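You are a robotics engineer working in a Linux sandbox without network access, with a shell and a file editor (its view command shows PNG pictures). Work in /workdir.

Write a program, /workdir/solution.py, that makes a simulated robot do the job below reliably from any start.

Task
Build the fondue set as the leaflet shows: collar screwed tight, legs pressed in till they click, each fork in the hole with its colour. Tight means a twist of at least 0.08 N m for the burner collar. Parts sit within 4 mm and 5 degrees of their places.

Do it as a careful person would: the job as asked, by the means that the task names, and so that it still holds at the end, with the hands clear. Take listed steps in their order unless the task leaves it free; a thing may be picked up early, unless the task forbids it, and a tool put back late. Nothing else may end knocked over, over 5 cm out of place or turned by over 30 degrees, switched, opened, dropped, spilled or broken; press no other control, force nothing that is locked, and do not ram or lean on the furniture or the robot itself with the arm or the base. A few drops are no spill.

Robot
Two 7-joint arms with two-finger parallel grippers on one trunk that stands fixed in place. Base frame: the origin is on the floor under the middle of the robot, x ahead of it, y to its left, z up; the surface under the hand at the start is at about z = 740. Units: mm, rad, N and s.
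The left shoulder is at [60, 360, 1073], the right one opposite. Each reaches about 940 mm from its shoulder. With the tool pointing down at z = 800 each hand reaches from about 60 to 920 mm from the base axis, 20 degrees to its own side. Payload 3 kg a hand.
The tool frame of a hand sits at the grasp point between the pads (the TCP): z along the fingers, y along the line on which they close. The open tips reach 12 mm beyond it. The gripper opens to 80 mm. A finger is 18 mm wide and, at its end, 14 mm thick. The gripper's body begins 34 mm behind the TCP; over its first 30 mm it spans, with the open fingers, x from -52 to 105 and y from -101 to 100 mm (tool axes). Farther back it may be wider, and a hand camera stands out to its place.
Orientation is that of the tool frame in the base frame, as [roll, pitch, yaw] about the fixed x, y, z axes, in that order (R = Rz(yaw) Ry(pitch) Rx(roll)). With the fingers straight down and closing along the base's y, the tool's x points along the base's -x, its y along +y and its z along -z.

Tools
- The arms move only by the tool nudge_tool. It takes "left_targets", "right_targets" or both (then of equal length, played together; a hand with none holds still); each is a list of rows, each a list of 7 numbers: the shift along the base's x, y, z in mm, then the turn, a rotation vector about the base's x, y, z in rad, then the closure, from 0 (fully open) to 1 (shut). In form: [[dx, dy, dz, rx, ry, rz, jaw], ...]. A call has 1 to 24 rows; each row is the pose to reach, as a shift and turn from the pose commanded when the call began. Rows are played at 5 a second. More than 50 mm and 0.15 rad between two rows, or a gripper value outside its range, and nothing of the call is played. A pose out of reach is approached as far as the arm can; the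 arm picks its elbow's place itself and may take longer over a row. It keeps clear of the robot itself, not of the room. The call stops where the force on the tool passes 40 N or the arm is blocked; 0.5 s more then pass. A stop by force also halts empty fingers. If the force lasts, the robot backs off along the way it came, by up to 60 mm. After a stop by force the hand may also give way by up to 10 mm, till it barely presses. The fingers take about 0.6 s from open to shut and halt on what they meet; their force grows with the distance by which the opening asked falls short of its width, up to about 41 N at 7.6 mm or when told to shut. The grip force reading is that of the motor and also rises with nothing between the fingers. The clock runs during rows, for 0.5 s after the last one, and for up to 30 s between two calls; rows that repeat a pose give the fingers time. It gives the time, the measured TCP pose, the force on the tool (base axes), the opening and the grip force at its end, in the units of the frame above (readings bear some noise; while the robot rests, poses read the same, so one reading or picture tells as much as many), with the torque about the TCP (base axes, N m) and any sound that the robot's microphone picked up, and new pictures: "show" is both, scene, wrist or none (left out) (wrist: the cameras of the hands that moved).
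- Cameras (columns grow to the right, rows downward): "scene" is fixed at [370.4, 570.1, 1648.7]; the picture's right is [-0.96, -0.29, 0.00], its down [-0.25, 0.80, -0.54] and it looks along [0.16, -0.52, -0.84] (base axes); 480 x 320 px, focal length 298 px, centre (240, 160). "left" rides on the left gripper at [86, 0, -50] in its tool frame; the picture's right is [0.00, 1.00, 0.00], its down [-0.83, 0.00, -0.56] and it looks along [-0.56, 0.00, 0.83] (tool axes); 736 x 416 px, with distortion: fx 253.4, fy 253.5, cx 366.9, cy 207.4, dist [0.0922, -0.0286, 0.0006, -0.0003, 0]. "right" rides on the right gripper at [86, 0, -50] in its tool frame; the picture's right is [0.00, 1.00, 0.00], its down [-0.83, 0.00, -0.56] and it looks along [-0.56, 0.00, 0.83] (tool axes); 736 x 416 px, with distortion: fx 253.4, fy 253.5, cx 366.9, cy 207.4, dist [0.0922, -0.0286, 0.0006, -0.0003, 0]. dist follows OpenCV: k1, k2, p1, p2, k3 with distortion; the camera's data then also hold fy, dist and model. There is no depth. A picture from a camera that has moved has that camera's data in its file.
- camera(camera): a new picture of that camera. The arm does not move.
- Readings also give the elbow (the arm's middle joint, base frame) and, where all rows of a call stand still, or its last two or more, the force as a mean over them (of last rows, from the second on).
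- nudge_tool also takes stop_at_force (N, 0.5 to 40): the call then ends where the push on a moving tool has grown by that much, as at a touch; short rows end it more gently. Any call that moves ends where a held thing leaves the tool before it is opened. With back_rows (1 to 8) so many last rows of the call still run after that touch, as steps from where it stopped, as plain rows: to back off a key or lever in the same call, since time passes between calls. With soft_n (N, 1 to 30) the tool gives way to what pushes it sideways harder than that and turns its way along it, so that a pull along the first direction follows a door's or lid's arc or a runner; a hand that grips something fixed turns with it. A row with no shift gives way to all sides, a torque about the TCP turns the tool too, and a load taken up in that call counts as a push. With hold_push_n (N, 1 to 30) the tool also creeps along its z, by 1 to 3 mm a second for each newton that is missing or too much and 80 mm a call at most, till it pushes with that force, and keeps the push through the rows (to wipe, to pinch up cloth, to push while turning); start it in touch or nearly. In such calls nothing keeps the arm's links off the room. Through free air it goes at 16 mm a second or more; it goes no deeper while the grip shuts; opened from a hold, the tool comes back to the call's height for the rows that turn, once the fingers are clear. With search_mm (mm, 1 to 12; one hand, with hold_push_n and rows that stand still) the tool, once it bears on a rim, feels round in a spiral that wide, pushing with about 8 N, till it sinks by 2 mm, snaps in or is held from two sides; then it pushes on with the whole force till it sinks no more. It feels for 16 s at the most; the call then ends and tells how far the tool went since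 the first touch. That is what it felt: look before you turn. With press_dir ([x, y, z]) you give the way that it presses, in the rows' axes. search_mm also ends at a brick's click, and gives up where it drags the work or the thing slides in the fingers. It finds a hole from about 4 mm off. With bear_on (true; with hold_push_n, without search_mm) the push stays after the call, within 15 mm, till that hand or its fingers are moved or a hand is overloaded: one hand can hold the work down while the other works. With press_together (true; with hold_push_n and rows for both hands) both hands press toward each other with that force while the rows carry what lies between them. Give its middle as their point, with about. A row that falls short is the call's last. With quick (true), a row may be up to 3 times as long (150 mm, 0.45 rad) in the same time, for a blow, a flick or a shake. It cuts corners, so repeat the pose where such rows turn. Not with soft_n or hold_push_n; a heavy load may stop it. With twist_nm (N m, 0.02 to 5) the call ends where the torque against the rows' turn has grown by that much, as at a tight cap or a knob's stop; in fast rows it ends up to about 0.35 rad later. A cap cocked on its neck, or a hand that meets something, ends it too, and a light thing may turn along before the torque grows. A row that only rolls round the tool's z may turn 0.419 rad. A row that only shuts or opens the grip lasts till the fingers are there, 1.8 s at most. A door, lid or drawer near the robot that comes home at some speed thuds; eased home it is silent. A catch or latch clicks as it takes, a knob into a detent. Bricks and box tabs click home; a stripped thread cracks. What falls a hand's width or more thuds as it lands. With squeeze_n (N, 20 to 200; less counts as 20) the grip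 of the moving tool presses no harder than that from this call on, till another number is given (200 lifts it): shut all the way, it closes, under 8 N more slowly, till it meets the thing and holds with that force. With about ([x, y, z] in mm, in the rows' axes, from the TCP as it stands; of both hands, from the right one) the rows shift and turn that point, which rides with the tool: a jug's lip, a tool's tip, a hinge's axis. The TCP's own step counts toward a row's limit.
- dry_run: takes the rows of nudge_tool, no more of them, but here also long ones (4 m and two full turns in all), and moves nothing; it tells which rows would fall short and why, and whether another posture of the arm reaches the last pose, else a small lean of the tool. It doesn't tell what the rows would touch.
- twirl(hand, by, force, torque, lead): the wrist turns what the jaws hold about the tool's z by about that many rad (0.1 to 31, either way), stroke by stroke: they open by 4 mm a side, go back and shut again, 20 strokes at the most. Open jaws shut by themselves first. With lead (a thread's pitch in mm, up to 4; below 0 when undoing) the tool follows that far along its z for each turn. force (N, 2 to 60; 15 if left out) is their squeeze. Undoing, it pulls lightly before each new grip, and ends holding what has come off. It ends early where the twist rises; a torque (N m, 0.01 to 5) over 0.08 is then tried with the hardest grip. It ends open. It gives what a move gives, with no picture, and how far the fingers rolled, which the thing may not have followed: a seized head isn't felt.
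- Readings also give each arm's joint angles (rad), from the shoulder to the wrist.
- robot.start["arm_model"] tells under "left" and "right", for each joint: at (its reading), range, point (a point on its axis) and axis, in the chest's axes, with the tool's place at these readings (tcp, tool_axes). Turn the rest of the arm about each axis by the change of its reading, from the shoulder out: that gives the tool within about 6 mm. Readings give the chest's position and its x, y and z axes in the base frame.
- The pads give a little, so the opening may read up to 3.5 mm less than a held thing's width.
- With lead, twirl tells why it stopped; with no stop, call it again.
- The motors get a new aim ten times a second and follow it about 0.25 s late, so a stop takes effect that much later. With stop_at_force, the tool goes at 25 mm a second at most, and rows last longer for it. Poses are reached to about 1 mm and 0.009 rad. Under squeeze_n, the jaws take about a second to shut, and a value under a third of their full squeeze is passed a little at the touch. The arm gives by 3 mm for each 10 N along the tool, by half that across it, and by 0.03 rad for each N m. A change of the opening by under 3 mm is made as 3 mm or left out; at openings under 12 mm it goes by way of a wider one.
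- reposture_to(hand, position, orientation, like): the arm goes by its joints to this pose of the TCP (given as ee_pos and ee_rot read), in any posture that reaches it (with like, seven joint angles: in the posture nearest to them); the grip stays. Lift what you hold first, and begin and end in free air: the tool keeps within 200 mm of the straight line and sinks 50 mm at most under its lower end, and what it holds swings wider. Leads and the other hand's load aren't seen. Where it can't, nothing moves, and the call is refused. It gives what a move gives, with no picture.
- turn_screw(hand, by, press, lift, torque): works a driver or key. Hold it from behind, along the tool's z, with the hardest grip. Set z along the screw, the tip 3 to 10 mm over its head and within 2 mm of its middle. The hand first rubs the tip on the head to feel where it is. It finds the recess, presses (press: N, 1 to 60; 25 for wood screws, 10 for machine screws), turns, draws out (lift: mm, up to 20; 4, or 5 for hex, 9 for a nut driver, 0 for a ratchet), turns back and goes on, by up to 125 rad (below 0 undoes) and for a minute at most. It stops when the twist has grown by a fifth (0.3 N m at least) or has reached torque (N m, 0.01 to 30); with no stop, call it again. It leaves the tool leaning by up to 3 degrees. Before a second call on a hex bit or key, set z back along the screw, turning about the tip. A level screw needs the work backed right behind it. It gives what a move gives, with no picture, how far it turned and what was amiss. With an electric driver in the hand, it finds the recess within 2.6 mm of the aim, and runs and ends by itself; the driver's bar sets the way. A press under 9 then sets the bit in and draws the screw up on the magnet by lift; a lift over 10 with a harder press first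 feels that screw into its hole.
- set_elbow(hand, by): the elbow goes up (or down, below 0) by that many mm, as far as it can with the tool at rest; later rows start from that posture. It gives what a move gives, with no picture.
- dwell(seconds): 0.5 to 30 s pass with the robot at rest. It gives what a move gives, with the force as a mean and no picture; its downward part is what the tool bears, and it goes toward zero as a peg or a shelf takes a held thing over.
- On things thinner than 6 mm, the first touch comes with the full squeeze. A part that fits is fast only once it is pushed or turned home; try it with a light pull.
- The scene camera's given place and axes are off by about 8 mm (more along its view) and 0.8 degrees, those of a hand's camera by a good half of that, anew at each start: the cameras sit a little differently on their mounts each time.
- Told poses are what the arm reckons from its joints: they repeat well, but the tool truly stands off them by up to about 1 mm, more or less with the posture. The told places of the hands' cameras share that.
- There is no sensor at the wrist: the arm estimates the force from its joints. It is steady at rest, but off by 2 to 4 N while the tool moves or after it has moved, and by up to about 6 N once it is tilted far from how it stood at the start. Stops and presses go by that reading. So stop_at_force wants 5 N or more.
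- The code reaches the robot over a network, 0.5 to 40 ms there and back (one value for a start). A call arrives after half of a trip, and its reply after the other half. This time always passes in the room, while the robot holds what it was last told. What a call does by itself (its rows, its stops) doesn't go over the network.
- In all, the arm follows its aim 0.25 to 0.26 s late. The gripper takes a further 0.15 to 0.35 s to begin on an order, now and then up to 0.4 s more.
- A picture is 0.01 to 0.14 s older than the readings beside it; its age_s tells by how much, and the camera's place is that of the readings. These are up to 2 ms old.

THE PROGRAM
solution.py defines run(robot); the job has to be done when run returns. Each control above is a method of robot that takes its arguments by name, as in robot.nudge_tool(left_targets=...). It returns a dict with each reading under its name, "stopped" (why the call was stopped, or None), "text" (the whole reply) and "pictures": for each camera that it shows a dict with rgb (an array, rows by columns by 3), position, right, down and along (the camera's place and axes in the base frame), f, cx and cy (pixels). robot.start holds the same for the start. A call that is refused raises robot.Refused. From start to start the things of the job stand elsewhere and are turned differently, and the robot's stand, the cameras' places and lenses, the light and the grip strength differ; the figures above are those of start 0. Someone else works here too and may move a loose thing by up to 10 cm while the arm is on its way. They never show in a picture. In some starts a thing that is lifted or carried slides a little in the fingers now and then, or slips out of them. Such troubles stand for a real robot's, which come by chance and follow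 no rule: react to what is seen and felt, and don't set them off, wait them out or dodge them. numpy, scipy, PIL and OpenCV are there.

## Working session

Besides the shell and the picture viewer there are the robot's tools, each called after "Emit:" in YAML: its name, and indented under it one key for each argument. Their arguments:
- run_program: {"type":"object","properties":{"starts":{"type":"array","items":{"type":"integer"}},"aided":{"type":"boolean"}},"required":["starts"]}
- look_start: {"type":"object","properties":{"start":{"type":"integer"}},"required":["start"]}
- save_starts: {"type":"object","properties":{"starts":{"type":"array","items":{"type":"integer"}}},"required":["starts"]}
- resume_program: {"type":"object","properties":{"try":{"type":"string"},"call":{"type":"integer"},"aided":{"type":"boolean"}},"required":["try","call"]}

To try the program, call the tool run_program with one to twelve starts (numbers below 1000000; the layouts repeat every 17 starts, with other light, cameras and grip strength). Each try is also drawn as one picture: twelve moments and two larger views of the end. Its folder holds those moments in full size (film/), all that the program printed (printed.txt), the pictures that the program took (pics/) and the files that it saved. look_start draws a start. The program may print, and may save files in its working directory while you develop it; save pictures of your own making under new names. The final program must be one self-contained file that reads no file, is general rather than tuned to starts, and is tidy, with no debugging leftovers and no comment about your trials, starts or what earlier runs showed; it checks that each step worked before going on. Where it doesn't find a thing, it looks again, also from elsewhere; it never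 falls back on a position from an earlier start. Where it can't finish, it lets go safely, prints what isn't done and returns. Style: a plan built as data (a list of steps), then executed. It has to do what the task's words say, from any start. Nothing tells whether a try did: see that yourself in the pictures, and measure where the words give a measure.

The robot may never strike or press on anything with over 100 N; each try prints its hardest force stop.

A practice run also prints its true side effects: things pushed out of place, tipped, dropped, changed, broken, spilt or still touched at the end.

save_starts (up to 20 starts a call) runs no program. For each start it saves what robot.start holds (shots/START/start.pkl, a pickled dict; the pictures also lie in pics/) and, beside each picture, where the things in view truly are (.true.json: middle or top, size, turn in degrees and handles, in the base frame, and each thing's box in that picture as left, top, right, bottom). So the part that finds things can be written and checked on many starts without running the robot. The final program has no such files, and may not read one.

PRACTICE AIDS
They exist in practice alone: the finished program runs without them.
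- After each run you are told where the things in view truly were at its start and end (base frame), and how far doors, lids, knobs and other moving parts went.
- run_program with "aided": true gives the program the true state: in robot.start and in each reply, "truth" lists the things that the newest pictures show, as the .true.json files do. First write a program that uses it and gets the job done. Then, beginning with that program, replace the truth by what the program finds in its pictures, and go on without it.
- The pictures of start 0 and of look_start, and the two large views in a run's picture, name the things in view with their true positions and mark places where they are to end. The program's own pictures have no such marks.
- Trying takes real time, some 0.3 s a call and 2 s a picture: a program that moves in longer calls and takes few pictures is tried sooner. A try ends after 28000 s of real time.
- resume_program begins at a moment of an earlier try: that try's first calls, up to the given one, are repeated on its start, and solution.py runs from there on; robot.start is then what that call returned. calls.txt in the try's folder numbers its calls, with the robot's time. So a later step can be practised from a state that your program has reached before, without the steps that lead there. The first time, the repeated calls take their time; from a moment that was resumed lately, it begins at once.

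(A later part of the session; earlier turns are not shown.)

```bash
cd /workdir; wc -l src/*.py dev/*.py; cat src/00_head.py src/10_parts.py
```

```text
   114 src/00_head.py
   186 src/10_parts.py
   342 src/20_vision.py
   203 src/30_arm.py
   316 src/40_scene.py
   167 src/50_grips.py
   185 src/60_skills.py
   269 src/70_job.py
    37 dev/base0.py
    23 dev/cam0.py
     9 dev/e1.py
    30 dev/e2.py
    30 dev/e3.py
    29 dev/e4.py
    32 dev/e5.py
     9 dev/ed.py
    64 dev/fake.py
    11 dev/forks.py
     9 dev/from.py
    16 dev/gaps.py
    87 dev/hook.py
    47 dev/lib.py
    22 dev/m1.py
    24 dev/m2.py
    27 dev/m3.py
    20 dev/m4.py
    26 dev/m5.py
    58 dev/meas.py
    22 dev/merits.py
    13 dev/moves.py
    32 dev/replay.py
    27 dev/t1.py
     8 dev/t10.py
    46 dev/t11.py
    16 dev/t12.py
    12 dev/t13.py
    21 dev/t14.py
    21 dev/t15.py
    23 dev/t16.py
    18 dev/t17.py
     5 dev/t18.py
     8 dev/t19.py
    28 dev/t2.py
    12 dev/t20.py
    17 dev/t21.py
    15 dev/t22.py
    15 dev/t23.py
    20 dev/t24.py
    12 dev/t25.py
    10 dev/t26.py
    18 dev/t27.py
    19 dev/t28.py
     6 dev/t29.py
    13 dev/t3.py
    13 dev/t4.py
    17 dev/t5.py
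     9 dev/t6.py
     9 dev/t7.py
    20 dev/t8.py
    10 dev/t9.py
    10 dev/tl.py
     7 dev/v1.py
    15 dev/v2.py
     6 dev/v3.py
    15 dev/x1.py
    11 dev/x2.py
    18 dev/x3.py
  3009 total
"""Builds the fondue set in the order of its leaflet.

The hand cameras are calibrated on the board, every part is found by matching a model of its edges
and colours, and PLAN (at the end of the file) is then worked off step by step.
Lengths are in mm, angles in rad, forces in N. A pose is a 4 x 4 matrix.
"""
from contextlib import contextmanager, suppress
from dataclasses import dataclass, field, replace
from functools import cached_property
from itertools import product

import cv2
import numpy as np
from scipy.spatial import cKDTree
from scipy.spatial.transform import Rotation

X, Y, Z = np.eye(3)


class Trouble(Exception):
    """An action did not come out as it should."""


class Refusal(Trouble):
    """Something could not be done, but nothing has come to harm."""


# ------------------------------------------------------------------------------------------ geometry

def shift(x=0.0, y=0.0, z=0.0):
    """Translation; the arguments may be arrays, which gives a stack of poses."""
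    offset = np.stack(np.broadcast_arrays(x, y, z), -1)
    pose = np.tile(np.eye(4), offset.shape[:-1] + (1, 1))
    pose[..., :3, 3] = offset
    return pose


def turn(axis, angle=1.0):
    """Rotation by the vector axis * angle; an array of angles gives a stack of poses."""
    vector = np.asarray(angle, float)[..., None] * np.asarray(axis, float)
    pose = np.tile(np.eye(4), vector.shape[:-1] + (1, 1))
    pose[..., :3, :3] = Rotation.from_rotvec(vector.reshape(-1, 3)).as_matrix().reshape(vector.shape + (3,))
    return pose


def inverse(pose):
    return np.linalg.inv(pose)


def apply(pose, points):
    return rotate(pose, points) + pose[..., None, :3, 3]


def rotate(pose, vectors):
    return np.asarray(vectors) @ np.swapaxes(pose[..., :3, :3], -1, -2)


def spot(pose):
    return pose[..., :3, 3]


def length(vectors):
    return np.linalg.norm(vectors, axis=-1)


def unit(vectors):
    return vectors / np.maximum(length(vectors), 1e-9)[..., None]


def turn_between(start, end):
    """Rotation vector, in base axes, that takes one orientation to the other."""
    return Rotation.from_matrix(end[..., :3, :3] @ np.swapaxes(start[..., :3, :3], -1, -2)).as_rotvec()


def heading(pose):
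    """The turn about the vertical that is left of a pose once its lean is taken out."""
    return np.arctan2(pose[..., 1, 0] - pose[..., 0, 1], pose[..., 0, 0] + pose[..., 1, 1])


def lean(pose):
    return np.arccos(np.clip(pose[..., 2, 2], -1, 1))


def raised(pose, height):
    return shift(z=height) @ pose


def swung(pose, rotation, pivot):
    """The pose turned about a point by a rotation vector in base axes."""
    return shift(*pivot) @ turn(rotation) @ shift(*-pivot) @ pose


def spread_over(start, end, gap):
    return np.linspace(start, end, max(2, int(np.ceil(np.max(length(np.atleast_1d(np.subtract(end, start)))) / gap)) + 1))


def box_skin(low, high, gap=5.0):
    """Points on the surface of a box."""
    grid = np.stack(np.meshgrid(*(spread_over(a, b, gap) for a, b in zip(low, high))), -1).reshape(-1, 3)
    return grid[(np.isclose(grid, low) | np.isclose(grid, high)).any(1)]


def hoop(radius, z, count, x=0.0, y=0.0, first=0.0):
    angle = first + np.arange(count) * 2 * np.pi / count
    return np.c_[x + radius * np.cos(angle), y + radius * np.sin(angle), np.full(count, float(z))]


def lathe_skin(*profile, gap=5.0):
    """Points on the surface that a profile of (radius, z) corners sweeps about the z axis."""
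    outline = np.concatenate([spread_over(a, b, gap) for a, b in zip(profile, profile[1:])])
    return np.concatenate([hoop(r, z, int(2 * np.pi * r / gap) + 1) for r, z in outline])


DOWN = turn(Y, np.pi)


# --------------------------------------------------------------------------------------------- parts

WIRE = 2


def edge_rows(points, tangents, facing, limb, tone):
    """Edge points: place, direction, the way the face looks, a rod's radius, and which side is brighter.

    Seen from the camera, tone +1 means brighter on the right of the direction (outside a circle or rod),
    0 means either way, and WIRE stands for a rod so thin that it shows as a line.
    """
    count = len(points)
    return np.c_[points, np.broadcast_to(tangents, (count, 3)), np.broadcast_to(facing, (count, 3)),
                 np.full(count, float(limb)), np.full(count, float(tone))]


def circle(radius, z, x=0.0, y=0.0, tone=0, half=0, count=0):
    """A level circle seen from above, or only its near (half=1) or far (half=-1) half."""
    radial = hoop(1, 0, count or int(np.clip(radius * 1.5, 8, 48)))
    return edge_rows(radial * radius + (x, y, z), np.cross(Z, radial), half * radial if half else Z, 0, tone)


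def line(start, end, tone=0, facing=Z, limb=0.0, gap=5.0):
    marks = spread_over(np.array(start, float), end, gap)
    return edge_rows((marks[1:] + marks[:-1]) / 2, unit(marks[-1] - marks[0]), facing, limb, tone)


def rod(start, end, radius, tone=0, gap=5.0):
    """The two outlines of a cylinder, wherever they lie for the camera."""
    return np.r_[line(start, end, tone, 0, radius, gap), line(end, start, tone, 0, radius, gap)]


def post(radius, low, high, x=0.0, y=0.0, tone=0, gap=5.0):
    return rod((x, y, low), (x, y, high), radius, tone, gap)


def frame(x0, x1, y0, y1, z, tone=0, gap=8.0):
    corners = [(x0, y0, z), (x1, y0, z), (x1, y1, z), (x0, y1, z)]
    return np.concatenate([line(a, b, tone, gap=gap) for a, b in zip(corners, corners[1:] + corners[:1])])


def flanks(x, y, low, high, count=8):
    """The upright and lower edges of the four sides of a block."""
    corners, up = np.array([(-x, -y, low), (x, -y, low), (x, y, low), (-x, y, low)]), (high - low) * Z
    return np.concatenate([line(p, q, facing=unit(np.cross(b - a, Z)), gap=np.clip(length(q - p) / count, 5, 10))
                           for a, b in zip(corners, np.roll(corners, -1, 0)) for p, q in ((a, b), (a, a + up), (b, b + up))])


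@dataclass(eq=False)
class Kind:
    """What a part looks like and how much room it takes, in its own frame."""
    name: str
    skin: np.ndarray
    outlines: list = ()
    swatches: list = ()             # (colour, points); a part without a hub is searched for by the first point
    rests: list = (np.eye(4),)      # its poses when it lies on a top at z = 0, the usual one first
    folds: int = 1                  # it looks the same so many times in a turn; 0 if it is round
    swing: float = np.pi            # how far it may be turned either way
    hub: int = 0                    # so many of its first outlines are round about z; it is searched for by those
    awkward: bool = False           # it takes the other hand's camera to see how it lies in the fingers

    @cached_property
    def edges(self):
        return np.concatenate(self.outlines).astype(np.float32)

    @cached_property
    def middle(self):
        return (self.skin.min(0) + self.skin.max(0)) / 2

    @cached_property
    def radius(self):
        return length(self.skin - self.middle).max()


TABLE_LEVEL = 740.0
BOARD_TOP = 25.5
RECESS_DEPTH = 12.0
SOCKETS = [(x, y) for x in (45.3, -45.3) for y in (45.3, -45.3)]
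BOWL_RECESSES = [(x, -135.0) for x in (66.0, 0.0, -66.0)]
PINS = [(-58, 10.5), (-58, -10.5), (-88, 145), (88, 145)]
RAIL_HOLES = dict(zip(("red", "yellow", "green", "blue", "white", "purple"), np.arange(-65.0, 66, 26)))
LYING = turn(Y, -np.pi / 2)

BOARD = Kind(
    "board",
    np.concatenate([box_skin((-105, -175, -BOARD_TOP), (105, 175, 0))]
                   + [lathe_skin((3, 0), (3, 16)) + (x, y, 0) for x, y in PINS]),
    [circle(27.2, 0, tone=1), frame(-105, 105, -175, 175, 0, gap=10), flanks(105, 175, -22.2, 0),
     np.concatenate([circle(25.2, 0, x, y, tone=1) for x, y in BOWL_RECESSES]),
     np.concatenate([circle(7.85, 0, x, y, tone=1) for x, y in SOCKETS]),
     np.concatenate([circle(4.0, 0, x, y, tone=1) for x, y in SOCKETS])],
    [("wood", [(x, y, 0) for y in (-165, 165, 0) for x in (-92, 92)]),
     ("table", [(x, y, -BOARD_TOP) for x, y in ((0, 205), (0, -205), (140, 100), (140, -100), (-130, 100), (-130, -100))])],
    [shift(z=BOARD_TOP)], hub=1)

BURNER = Kind(
    "burner bowl",
    np.concatenate([lathe_skin((0, 0), (26.4, 0), (26.4, 26)), box_skin((-62, -6, 13), (-26, 6, 16)),
                    box_skin((-85, -6.5, 13), (-62, 6.5, 26))]),
    [circle(26.3, 25.9), circle(23.4, 26, tone=1), post(26.3, 4, 24),
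     line((-60, -6, 15.7), (-29, -6, 15.7), gap=4), line((-29, 6, 15.7), (-60, 6, 15.7), gap=4),
     rod((-83, 0, 20), (-64, 0, 20), 6.9, tone=1, gap=3)],
    [("black", [(-73, 0, 24), (-79, 0, 24), (-67, 0, 24)]), ("light", [(-73, 22, 10), (-73, -22, 10), (-104, 0, 10)])], hub=2)

CUP = Kind(
    "fuel cup", lathe_skin((0, 0), (22, 0), (22, 33), (0, 33)),
    [circle(22, 33), circle(20.2, 33, tone=1), post(22, 4, 31)],
    [("blue", np.r_[[(0, 0, 33)], hoop(15, 33, 6)])], folds=0)

COLLAR = Kind(
    "burner collar", lathe_skin((30, 0), (30, 25), (12.5, 25)),
    [circle(29.3, 24.9), circle(12.8, 25, tone=1), post(29.7, 3, 12), post(29.4, 20, 24, gap=2),
     np.concatenate([circle(2.3, 25, x, y, tone=1)[::2] for x, y, _ in hoop(20.7, 0, 12)])],
    [("dim", [(0, 0, 25)]), ("light", hoop(16, 25, 4))], folds=12)

SNUFFER = Kind(
    "snuffer", lathe_skin((0, 0), (11, 0), (11, 6), (17.4, 6), (17.4, 9), (8.2, 9), (8.2, 26), (0, 26)),
    [circle(17.4, 8.9), circle(16.9, 5.9, half=1), post(8, 10, 23, tone=1, gap=2.5), circle(7.2, 8.9, tone=1, half=1),
     circle(7.8, 25.4, tone=1, half=-1)],
    [("black", np.r_[[(0, 0, 22)], hoop(4, 24, 3)]), ("light", hoop(28, 5, 6))], folds=0)

LEG = Kind(
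    "stand leg", lathe_skin((0, 0), (3, 0), (3, 10), (6.2, 10), (6.2, 95), (3, 95), (3, 107), (0, 107)),
    [post(6.2, 12, 93, tone=1), circle(6.0, 10, tone=1, half=1, count=18), circle(6.2, 95, tone=1, half=-1, count=18), post(3, 97, 106, gap=2)],
    [("black", [(0, 0, z) for z in (52, 20, 36, 68, 84)])],
    [shift(z=7), shift(z=6.2) @ LYING], folds=0)

RING = Kind(
    "pot ring",
    np.concatenate([lathe_skin((45, 0), (76, 0), (76, 9), (45, 9), (45, 0))]
                   + [apply(turn(Z, k * np.pi / 2), box_skin((58, -6, 9), (66, 6, 17))) for k in range(4)]),
    [circle(75.7, 9, tone=1, half=-1), circle(75.6, 0, tone=1, half=1), circle(45.4, 8.7, tone=-1, half=1), circle(45, 0.8, tone=-1, half=-1),
     np.concatenate([circle(3.6, 9, x, y, tone=1) for x, y in SOCKETS])],
    [("black", hoop(60, 9, 8)), ("light", np.r_[hoop(25, 0, 3), hoop(95, 0, 4)])], folds=4, hub=4)

POT = Kind(
    "cheese pot",
    np.concatenate([lathe_skin((0, 0), (54, 0), (67, 25), (72, 71.5)),
                    apply(shift(72, 0, 55) @ turn(Y, 1.41), lathe_skin((10, 0), (10, 80), (0, 80)))]),
    [circle(71.8, 70.9, half=-1), circle(68.6, 71.4, tone=-1), post(70.9, 56, 68, gap=3), rod((84, 0, 57), (147, 0, 67.4), 10.4, tone=1, gap=4)],
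    [("black", [(x, 0, 43 + x / 6) for x in (115, 95, 138)]), ("light", np.r_[[(115, 26, 60), (115, -26, 60)], hoop(40, 70, 5)])],
    hub=2, awkward=True)

BOWL = Kind(
    "pickle bowl", lathe_skin((0, 0), (24, 0), (24, 12), (28, 24), (28, 42)),
    [circle(27.7, 41.3, half=-1), circle(24.9, 42, tone=1), circle(23.7, 0.7, half=1), post(27.4, 24, 40, gap=3), post(23.8, 2, 11, gap=3)],
    [("beige", np.r_[[(0, 0, 42)], hoop(14, 42, 5)])], folds=0)

RAIL = Kind(
    "fork rail", box_skin((-100, -22, 0), (100, 22, 45)),
    [frame(-100, 100, -22, 22, 45),
     np.concatenate([circle(6.0, 45, x, y) for x in RAIL_HOLES.values() for y in (-13.5, 13.5)]),
     np.concatenate([circle(3.8, 45, x, tone=1) for x in RAIL_HOLES.values()]),
     circle(3.3, 45, -88, tone=1), circle(5.3, 45, 88, tone=1), flanks(100, 22, 0, 45)],
    [(colour, [(x, -13.5, 45), (x, 13.5, 45)]) for colour, x in RAIL_HOLES.items()])


def fork(colour):
    swatches = [(colour, [(0, 0, z) for z in (200, 191, 209)]), ("black", [(0, 0, z) for z in (152, 128, 178)])]
    return Kind(
        colour + " fork", lathe_skin((3.5, 0), (3.5, 25), (1.5, 30), (1.5, 120), (6.5, 122), (6.5, 215), (0, 215)),
        [post(6.0, 128, 183, tone=1), post(6.15, 187, 213), circle(6.2, 185.1, half=1, count=14), circle(5.4, 214.6, half=-1, count=16),
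         line((0, 0, 24), (0, 0, 116), WIRE, 0, gap=3.5), *(line((0, y, 2), (0, y, 18), WIRE, 0) for y in (-2.5, 2.5))],
        swatches[::-1] if colour == "white" else swatches, [shift(z=20) @ LYING, shift(z=6.5) @ LYING], folds=0, awkward=True)


FORKS = {colour: fork(colour) for colour in RAIL_HOLES}

LEAFLET = Kind(
    "leaflet", box_skin((0, -216, -3), (306, 216, 0), gap=7),
    [frame(0, 306, -216, 216, 0, gap=14), frame(13, 72, -178, -80, 0, tone=1, gap=6)],
    [("wood", [(x, y, 0) for x in (20, 64) for y in (-105, -150)]), ("white", [(42, y, 0) for y in (-195, -62, 100)])],
    [turn(Y, -np.pi / 3)], swing=0.4)

BLOCK_HOLES = [shift(x, 0, 7) for x in (-54, -18, 18, 54)]
LEG_BLOCK = Kind(
    "leg block", box_skin((-72, -22, 0), (72, 22, 17)),
    [frame(-72, 72, -22, 22, 17)] + [LEG.edges + np.r_[spot(hole), np.zeros(8)] for hole in BLOCK_HOLES],
    [("black", [(x, 0, z) for z in (80, 35) for x in (-18, 54, -54, 18)]), ("wood", [(x, y, 17) for x in (-36, 36) for y in (-15, 15)])],
    folds=2)

FORK_IN_RACK = shift(141, 0, 20) @ LYING
FORK_RACK = Kind("fork rack", np.concatenate([box_skin((-42, -105, 0), (88, 105, 6))]
                                             + [box_skin((x, -105, 6), (x + 10, 105, 21)) for x in (-42, 78)]))
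```

```bash
cd /workdir; cat src/20_vision.py
```

```text
# -------------------------------------------------------------------------------------------- vision

# Each colour is a box in (brightness, redness, yellowness), all relative to the table's white.
COLOURS = {
    "black": ((0.0, -0.12, -0.15), (0.42, 0.16, 0.22)),
    "dim": ((0.0, -0.12, -0.15), (0.6, 0.16, 0.22)),
    "light": ((0.4, -1, -1), (9, 1, 1)),
    "table": ((0.55, -0.04, -0.04), (9, 0.04, 0.05)),
    "white": ((0.7, -0.04, -0.04), (9, 0.05, 0.08)),
    "beige": ((0.25, -0.03, 0.025), (1.1, 0.06, 0.16)),
    "wood": ((0.35, 0.06, 0.1), (1.3, 0.2, 0.28)),
    "red": ((0.15, 0.27, 0.0), (1.2, 1, 0.36)),
    "yellow": ((0.4, -0.02, 0.22), (1.3, 0.15, 0.6)),
    "green": ((0.15, -1, 0.0), (1.2, -0.06, 0.4)),
    "blue": ((0.15, -1, -1), (1.2, 0.0, -0.1)),
    "purple": ((0.15, 0.07, -1), (1.2, 0.3, -0.04)),
}
COLOUR_BLUR = np.array([0.12, 0.025, 0.025], np.float32)
NEAREST = 35.0      # what is closer to a camera does not show properly


def resemblance(shades, colour):
    low, high = np.array(COLOURS[colour], np.float32)
    outside = np.maximum(np.maximum(low - shades, shades - high), 0) / COLOUR_BLUR
    return np.exp(-(outside ** 2).sum(-1))


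class View:
    """A picture of a hand camera, with the pose of that hand."""

    def __init__(self, picture, tool, mount, hand, robot_skin):
        self.tool, self.mount, self.hand, self.robot_skin = tool, mount, hand, robot_skin
        self.focal = np.array([picture["f"], picture.get("fy", picture["f"])], np.float32)
        self.centre = np.array([picture["cx"], picture["cy"]], np.float32)
        self.lens = [float(k) for k in picture.get("dist", np.zeros(5))]
        self.image = cv2.GaussianBlur(np.asarray(picture["rgb"], np.float32), (0, 0), 0.7)
        self.size = np.array(self.image.shape[1::-1])
        self.veil = None
        self.slack = np.array((0.4, 0.4, 0.4, 0.001, 0.001, 0.001))       # how far the camera may be off

    @property
    def camera(self):
        return self.tool @ self.mount

    @cached_property
    def shades(self):
        bright = self.image.mean(-1)
        tint = np.ptp(self.image, axis=-1) / (bright + 1)
        pale = (bright >= np.percentile(bright, 40)) & (bright > 50)
        pale &= tint <= np.percentile(tint[pale], 25)
        red, green, blue = np.moveaxis(self.image / np.median(self.image[pale], 0), -1, 0)
        total = red + green + blue
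        return np.stack([total / 3, (red - green) / (total + 0.1), ((red + green) / 2 - blue) / (total + 0.1)], -1)

    @cached_property
    def slopes(self):
        """Per pixel: the edge's direction as a doubled angle, scaled by how clear it is, and the slope of brightness."""
        dx, dy = (cv2.Sobel(self.image, cv2.CV_32F, *order) for order in ((1, 0), (0, 1)))
        xx, yy, xy = (cv2.GaussianBlur((a * b).sum(-1), (0, 0), 0.9) for a, b in ((dx, dx), (dy, dy), (dx, dy)))
        power = xx + yy + max(8 * np.median(xx + yy), 1500)
        return np.stack([(xx - yy) / power, 2 * xy / power, dx.sum(-1), dy.sum(-1)], -1)

    def project(self, points):
        """Pixels and depths of points, and which of them lie in the picture."""
        camera = self.camera.astype(points.dtype)
        x, y, depth = np.moveaxis((points - spot(camera)) @ camera[:3, :3], -1, 0)
        x, y = np.clip(np.stack([x, y]) / np.maximum(depth, 1), -2, 2)
        k1, k2, p1, p2, k3 = self.lens
        r2 = x * x + y * y
        gain = 1 + r2 * (k1 + r2 * (k2 + r2 * k3))
        u = (x * gain + 2 * p1 * x * y + p2 * (r2 + 2 * x * x)) * self.focal[0] + self.centre[0]
        v = (y * gain + 2 * p2 * x * y + p1 * (r2 + 2 * y * y)) * self.focal[1] + self.centre[1]
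        inside = (depth > 12) & (r2 < 3) & (u > 1) & (v > 1) & (u < self.size[0] - 2) & (v < self.size[1] - 2)
        return np.stack([u, v], -1), depth, inside

    def sample(self, layer, pixels):
        u, v = (np.clip(pixels[..., k] + 0.5, 0, self.size[k] - 1).astype(np.int32) for k in (0, 1))
        return layer[v, u]

    def hide_behind(self, clutter):
        """From now on, ignore what the robot and these surface points hide."""
        pixels, depth, inside = self.project(np.r_[self.robot_skin, clutter].astype(np.float32))
        self.veil = np.full(self.image.shape[:2], 1e4, np.float32)
        bands = (12, 45, 70, 110, 180, 300, 2000)
        for near, far in zip(bands, bands[1:]):
            chosen = inside & (depth >= near) & (depth < far)
            layer = np.full_like(self.veil, 1e4)
            np.minimum.at(layer, tuple(np.rint(pixels[chosen, ::-1]).astype(int).T), depth[chosen])
            width = int(2.5 * self.focal[0] / max(near, 30)) * 2 + 1
            self.veil = np.minimum(self.veil, cv2.erode(layer, np.ones((width, width), np.uint8)))

    def sight(self, points):
        pixels, depth, inside = self.project(points)
        return pixels, inside & (depth > NEAREST) & (depth < self.sample(self.veil, pixels) + 10)

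    def trace(self, edges, poses):
        """Where edge points lie at these poses: in space, in the picture, their normals there, and if they show."""
        points, tangents = apply(poses, edges[:, :3]), rotate(poses, edges[:, 3:6])
        to_eye = spot(self.camera).astype(points.dtype) - points
        across, limb = np.cross(tangents, to_eye), edges[:, 9:10]
        ratio = np.minimum(limb / (length(across)[..., None] + 1e-3), 1)
        across = unit(across)
        points = points + limb * (across * np.sqrt(1 - ratio ** 2) + np.cross(across, tangents) * ratio)
        pixels, seen = self.sight(points)
        along = unit(self.project(points + tangents)[0] - pixels)
        seen &= ((rotate(poses, edges[:, 6:9]) * unit(to_eye)).sum(-1) >= 0.2 * length(edges[:, 6:9])) & (ratio[..., 0] < 0.8)
        return points, pixels, np.stack([-along[..., 1], along[..., 0]], -1), seen

    def edge_support(self, edges, poses):
        """For each pose: how clearly the picture bears the visible edges out (0 to 1), and the share that is visible."""
        _, pixels, normals, seen = self.trace(edges, poses.astype(np.float32))
        cos2, sin2, dx, dy = np.moveaxis(self.sample(self.slopes, pixels), -1, 0)
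        nx, ny = np.moveaxis(normals, -1, 0)
        tones = edges[:, 10] * (edges[:, 10] != WIRE)
        support = np.maximum(cos2 * (nx * nx - ny * ny) + 2 * sin2 * nx * ny, 0) * (tones * (nx * dx + ny * dy) >= 0)
        return (support * seen).sum(-1) / (seen.sum(-1) + min(5, 0.05 * len(edges))), seen.mean(-1)

    def colour_at(self, colour, points):
        """How well the colour at points agrees (0 to 1); what cannot be seen counts as fair."""
        pixels, seen = self.sight(points)
        return np.where(seen, resemblance(self.sample(self.shades, pixels), colour), 0.6)

    def find_edges(self, pixels, normals, tones, window):
        """Offsets along the normals to the edges that are really there, and how far each can be trusted."""
        steps = np.arange(-np.ceil(window) - 3.5, np.ceil(window) + 3.6, 0.5)
        probe = pixels[:, None] + steps[:, None] * normals[:, None]
        along = normals[:, None, ::-1] * (1, -1)
        profile = sum(cv2.remap(self.image, (probe + k * along).astype(np.float32), None, cv2.INTER_CUBIC) for k in (-1, 0, 1)) / 3
        rise, middle = profile[:, 6:-4] - profile[:, 4:-6], profile[:, 5:-5]
        ridge = np.sqrt(np.maximum(((middle - profile[:, :-10]) * (middle - profile[:, 10:])).sum(-1), 0))
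        strength = np.where(tones[:, None] == WIRE, ridge, length(rise) * (tones[:, None] * rise.sum(-1) >= 0))
        before, here, after, steps = strength[:, :-2], strength[:, 1:-1], strength[:, 2:], steps[6:-6]
        peaks = np.where((here >= before) & (here > after), here, 0)
        best = np.arange(len(pixels)), np.argmax(np.sqrt(peaks) * np.exp(-0.5 * (steps / window) ** 2), 1)
        fine = 0.25 * (before - after)[best] / np.minimum((before - 2 * here + after)[best], -1e-6)
        return steps[best[1]] + np.clip(fine, -0.5, 0.5), np.clip((peaks[best] - 2) / 10, 0, 1)


def twist(amounts):
    return shift(*np.moveaxis(amounts[..., :3], -1, 0)) @ turn(amounts[..., 3:])


@dataclass
class Guess:
    """A part's supposed pose, and how far it may be off along and about the axes of a frame."""
    kind: Kind
    pose: np.ndarray
    slack: tuple
    frame: np.ndarray = None
    change: np.ndarray = field(default_factory=lambda: np.zeros(6))
    veils: dict = field(default_factory=dict)       # for each view, what hides this part

    def __post_init__(self):
        self.slack = np.array(self.slack, float)
        if self.frame is None:
            self.frame = shift(*apply(self.pose, [self.kind.middle])[0])

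    def changed_by(self, change):
        return self.frame @ twist(change) @ inverse(self.frame) @ self.pose

    @property
    def best(self):
        return self.changed_by(self.change)


def resting(mm, rad):
    return mm, mm, 0.3, 0.003, 0.003, rad


def home_in(views, guess, rounds=4, count=400):
    """Tries poses all over the guess's slack, then ever closer around the best one."""
    noise = np.random.default_rng(0).standard_normal((rounds, count, 6))
    noise[:, 0] = 0
    edges = guess.kind.edges[::1 + len(guess.kind.edges) // 160]
    for k in range(rounds):
        changes = guess.change + noise[k] * guess.slack * 0.45 ** k
        poses = guess.changed_by(changes)
        supports, shares = np.stack([view.edge_support(edges, poses) for view in views], 1)
        merit = (supports * shares).sum(0) / (shares.sum(0) + 0.05) - 0.004 * ((changes / guess.slack) ** 2).sum(1)
        guess.change = changes[np.argmax(merit)]


def adjust(views, guesses, windows=(2.5, 1.8, 1.3, 1.0), mount_slack=None):
    """Least squares on the edges, for the guesses and the cameras together.

    Each view may be a little off by itself; with mount_slack the views of a hand share one error. Returns the fitted mounts.
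    """
    cameras = [view.hand if mount_slack else view for view in views]
    slots = [len(guesses) + cameras.index(camera) for camera in cameras]
    mounts = [view.mount for view in views]
    state = np.array([guess.change for guess in guesses] + [np.zeros(6)] * len(views))
    stiffness = np.concatenate([guess.slack for guess in guesses] + [mount_slack or view.slack for view in views]) ** -2.0

    def effect(slopes, points, frame_):
        return np.c_[slopes @ frame_[:3, :3], np.cross(points - spot(frame_), slopes) @ frame_[:3, :3]]

    for window in np.repeat(windows, 2):
        normal, pull = np.diag(stiffness), -stiffness * state.ravel()
        for (view, slot), (index, guess) in product(zip(views, slots), enumerate(guesses)):
            view.veil = guess.veils.get(view, view.veil)
            *traced, seen = view.trace(guess.kind.edges, guess.best)
            points, pixels, normals = (column[seen] for column in traced)
            if not seen.any():
                continue
            zoom = np.clip(100 / length(points - spot(view.camera)), 1, 4)[:, None]
            offsets, trust = view.find_edges(pixels, normals * zoom, guess.kind.edges[seen, 10], window)
            weights = trust / (1 + (offsets / (0.35 * window)) ** 2)
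            slopes = ((view.project(points[:, None] + 0.1 * np.eye(3))[0] - pixels[:, None]) * normals[:, None]).sum(-1) / 0.1 / zoom
            rows = np.zeros((len(points),) + state.shape)
            rows[:, index] = effect(slopes, points, guess.frame @ shift(*guess.change[:3]))
            rows[:, slot] = -effect(slopes, points, view.camera)
            rows = rows.reshape(len(points), -1)
            normal += (rows.T * weights) @ rows
            pull += rows.T @ (weights * offsets)
        state = state + np.linalg.solve(normal, pull).reshape(state.shape)
        for guess, change in zip(guesses, state):
            guess.change = change
        for view, mount, slot in zip(views, mounts, slots):
            view.mount = mount @ twist(state[slot])
    fitted = [view.mount for view in views]
    for view, mount in zip(views, mounts):
        view.mount = mount
    return fitted


@contextmanager
def remounted(views, mounts):
    """Lets the views have other mounts for a while."""
    former = [view.mount for view in views]
    for view, mount in zip(views, mounts):
        view.mount = mount
    yield
    for view, mount in zip(views, former):
        view.mount = mount


def likeness(views, kind, poses, close=False):
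    """How well the views agree with the part at each pose (0 to 1); near and full views count most.

    In close views, with the hand's shadow on it, colour counts for less and a glimpse of the part will do.
    """
    total = weight = seen = 0
    for view in views:
        support, share = view.edge_support(kind.edges, poses)
        colours = [view.colour_at(colour, apply(poses, points)).mean(-1) for colour, points in kind.swatches]
        tint = 0.7 + 0.3 * np.mean(colours, 0) if close else 0.2 + 0.4 * np.mean(colours, 0) + 0.4 * np.min(colours, 0)
        worth = (share * 300 / length(spot(view.camera) - apply(poses, [kind.middle])[..., 0, :])) ** 2
        total, weight, seen = total + worth * support * tint, weight + worth, np.maximum(seen, share)
    return total / (weight + 1e-9) * np.minimum(1, seen / (0.05 if close else 0.55))


def best_apart(kind, poses, merits, count):
    """Indices of the best poses, leaving out those that lie where a better one does."""
    corners = apply(poses, kind.middle + np.outer((-0.5, 0.5), Z if kind.folds == 0 else X) * kind.radius * (kind.folds < 2))
    left, chosen = np.argsort(-merits), []
    while len(left) and len(chosen) < count:
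        chosen.append(left[0])
        left = left[length(corners[left] - corners[left[0]]).max(-1) > 15]
    return chosen


def sweep(view, kind, rest, low, high, count):
    """The likeliest poses of a part that lies like rest within a rectangle, judged from one view."""
    marks = [(colour, point) for colour, points in kind.swatches for point in apply(rest, points)]
    anchor = spot(rest) if kind.hub else marks[0][1]
    gap = 2.5 if kind.hub else max(2.5, kind.radius / 60)
    grid = np.stack(np.meshgrid(*(np.arange(a, b, gap) for a, b in zip(low, high)), anchor[2]), -1).reshape(-1, 3)
    grid = grid[length(grid - spot(view.camera)) < 520].astype(np.float32)
    if kind.hub:
        hub, grid = np.concatenate(kind.outlines[:kind.hub], dtype=np.float32), grid[view.project(grid)[2]]
        for samples, keep in ((10, 3000), (100, 100)):
            support, share = view.edge_support(hub[::1 + len(hub) // samples], shift(*(grid - anchor).T) @ rest)
            grid = grid[np.argsort(-support * np.minimum(share, 0.6))[:keep]]
    else:
        grid = grid[view.colour_at(marks[0][0], grid) > 0.65]
    swing = kind.swing / kind.folds if kind.folds else np.pi * (lean(rest) > 0.1)
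    arm = length(apply(rest, kind.edges[:, :3])[:, :2] - anchor[:2]).max()
    turns = turn(Z, np.linspace(-swing, swing, int(swing * arm / gap) + 1, endpoint=False))
    places, yaws = np.divmod(np.arange(len(grid) * len(turns)), len(turns))
    flaws = np.zeros(len(places))
    for colour, point in marks:
        flaws += 1 - view.colour_at(colour, grid[places] + np.float32(rotate(turns, [point - anchor])[:, 0])[yaws])
        keep = flaws <= max(0.8, np.median(flaws)) if len(flaws) > 15000 else slice(None)
        places, yaws, flaws = places[keep], yaws[keep], flaws[keep]
    poses = shift(*grid[places].T) @ (turns @ shift(*-anchor) @ rest)[yaws]
    on_table = ((spot(poses)[:, :2] > low) & (spot(poses)[:, :2] < high)).all(1)
    poses, colours = poses[on_table], np.maximum(1 - 1.5 * flaws[on_table] / len(marks), 0)
    if not len(poses):
        return []
    for samples, keep in ((20, 600), (160, 200)):
        support, share = view.edge_support(kind.edges[::1 + len(kind.edges) // samples], poses)
        merits = support * np.minimum(share / 0.4, 1) * colours
        order = np.argsort(-merits)[:keep]
        poses, colours, merits = poses[order], colours[order], merits[order]
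    return [poses[k] for k in best_apart(kind, poses, merits, count)]


def search(views, kind, rest, low, high, count):
    """Up to count (likeness, pose) pairs for a part within a rectangle, the best first."""
    poses = np.array([pose for view in views for pose in sweep(view, kind, rest, low, high, count + 1)])
    found = []
    for k in best_apart(kind, poses, likeness(views, kind, poses), count + 3) if len(poses) else ():
        guess = Guess(kind, poses[k], resting(3, 3 / kind.radius))
        near = [view for view in views if view.edge_support(kind.edges, poses[k])[1] > 0.15]
        if near:
            home_in(near, guess, 2, 150)
            adjust(near, [guess], windows=(2, 1.2))
            found.append(guess.best)
    if not found:
        return []
    merits = likeness(views, kind, np.array(found))
    return [(merits[k], found[k]) for k in best_apart(kind, np.array(found), merits, count)]


def table_outline(views, height):
    """The low and high corner of the table's top, from where its colour shows."""
    xs, ys = np.arange(100.0, 1300, 5), np.arange(-1100.0, 1100, 5)
    grid = np.stack(np.meshgrid(xs, ys, height, indexing="ij"), -1)[:, :, 0]
    votes = np.zeros(grid.shape[:2])
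    for view in views:
        pixels, seen = view.sight(grid)
        pale = resemblance(view.sample(view.shades, pixels), "table")
        votes += seen * (pale - 0.4) / length(grid - spot(view.camera)) ** 3
    top = cv2.morphologyEx((votes > 0).astype(np.uint8), cv2.MORPH_OPEN, np.ones((7, 7), np.uint8))
    _, labels, stats, _ = cv2.connectedComponentsWithStats(top)
    top = labels == 1 + np.argmax(stats[1:, cv2.CC_STAT_AREA])
    columns = top[:, top.any(0)]
    front, back = np.percentile(columns.argmax(0), 25), np.percentile(len(xs) - 1 - columns[::-1].argmax(0), 40)
    return np.array([xs[int(front)], ys[top.any(0)][0]]), np.array([xs[int(back)], ys[top.any(0)][-1]])


def calibrate(views, board_poses):
    """Fits the board and the cameras' mounts to all views, from each first guess. Returns (likeness, board, mounts)."""
    results = []
    for pose in board_poses:
        guess = Guess(BOARD, pose, (20, 20, 10, 0.001, 0.001, 0.1))
        mounts = adjust(views, [guess], (14, 12, 10, 8, 6, 4, 3, 2, 1.5, 1), (8, 8, 15, 0.02, 0.02, 0.02))
        with remounted(views, mounts):
            results.append((likeness(views, BOARD, guess.best), guess.best, {view.hand: view.mount for view in views}))
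    return max(results, key=lambda result: result[0])
```

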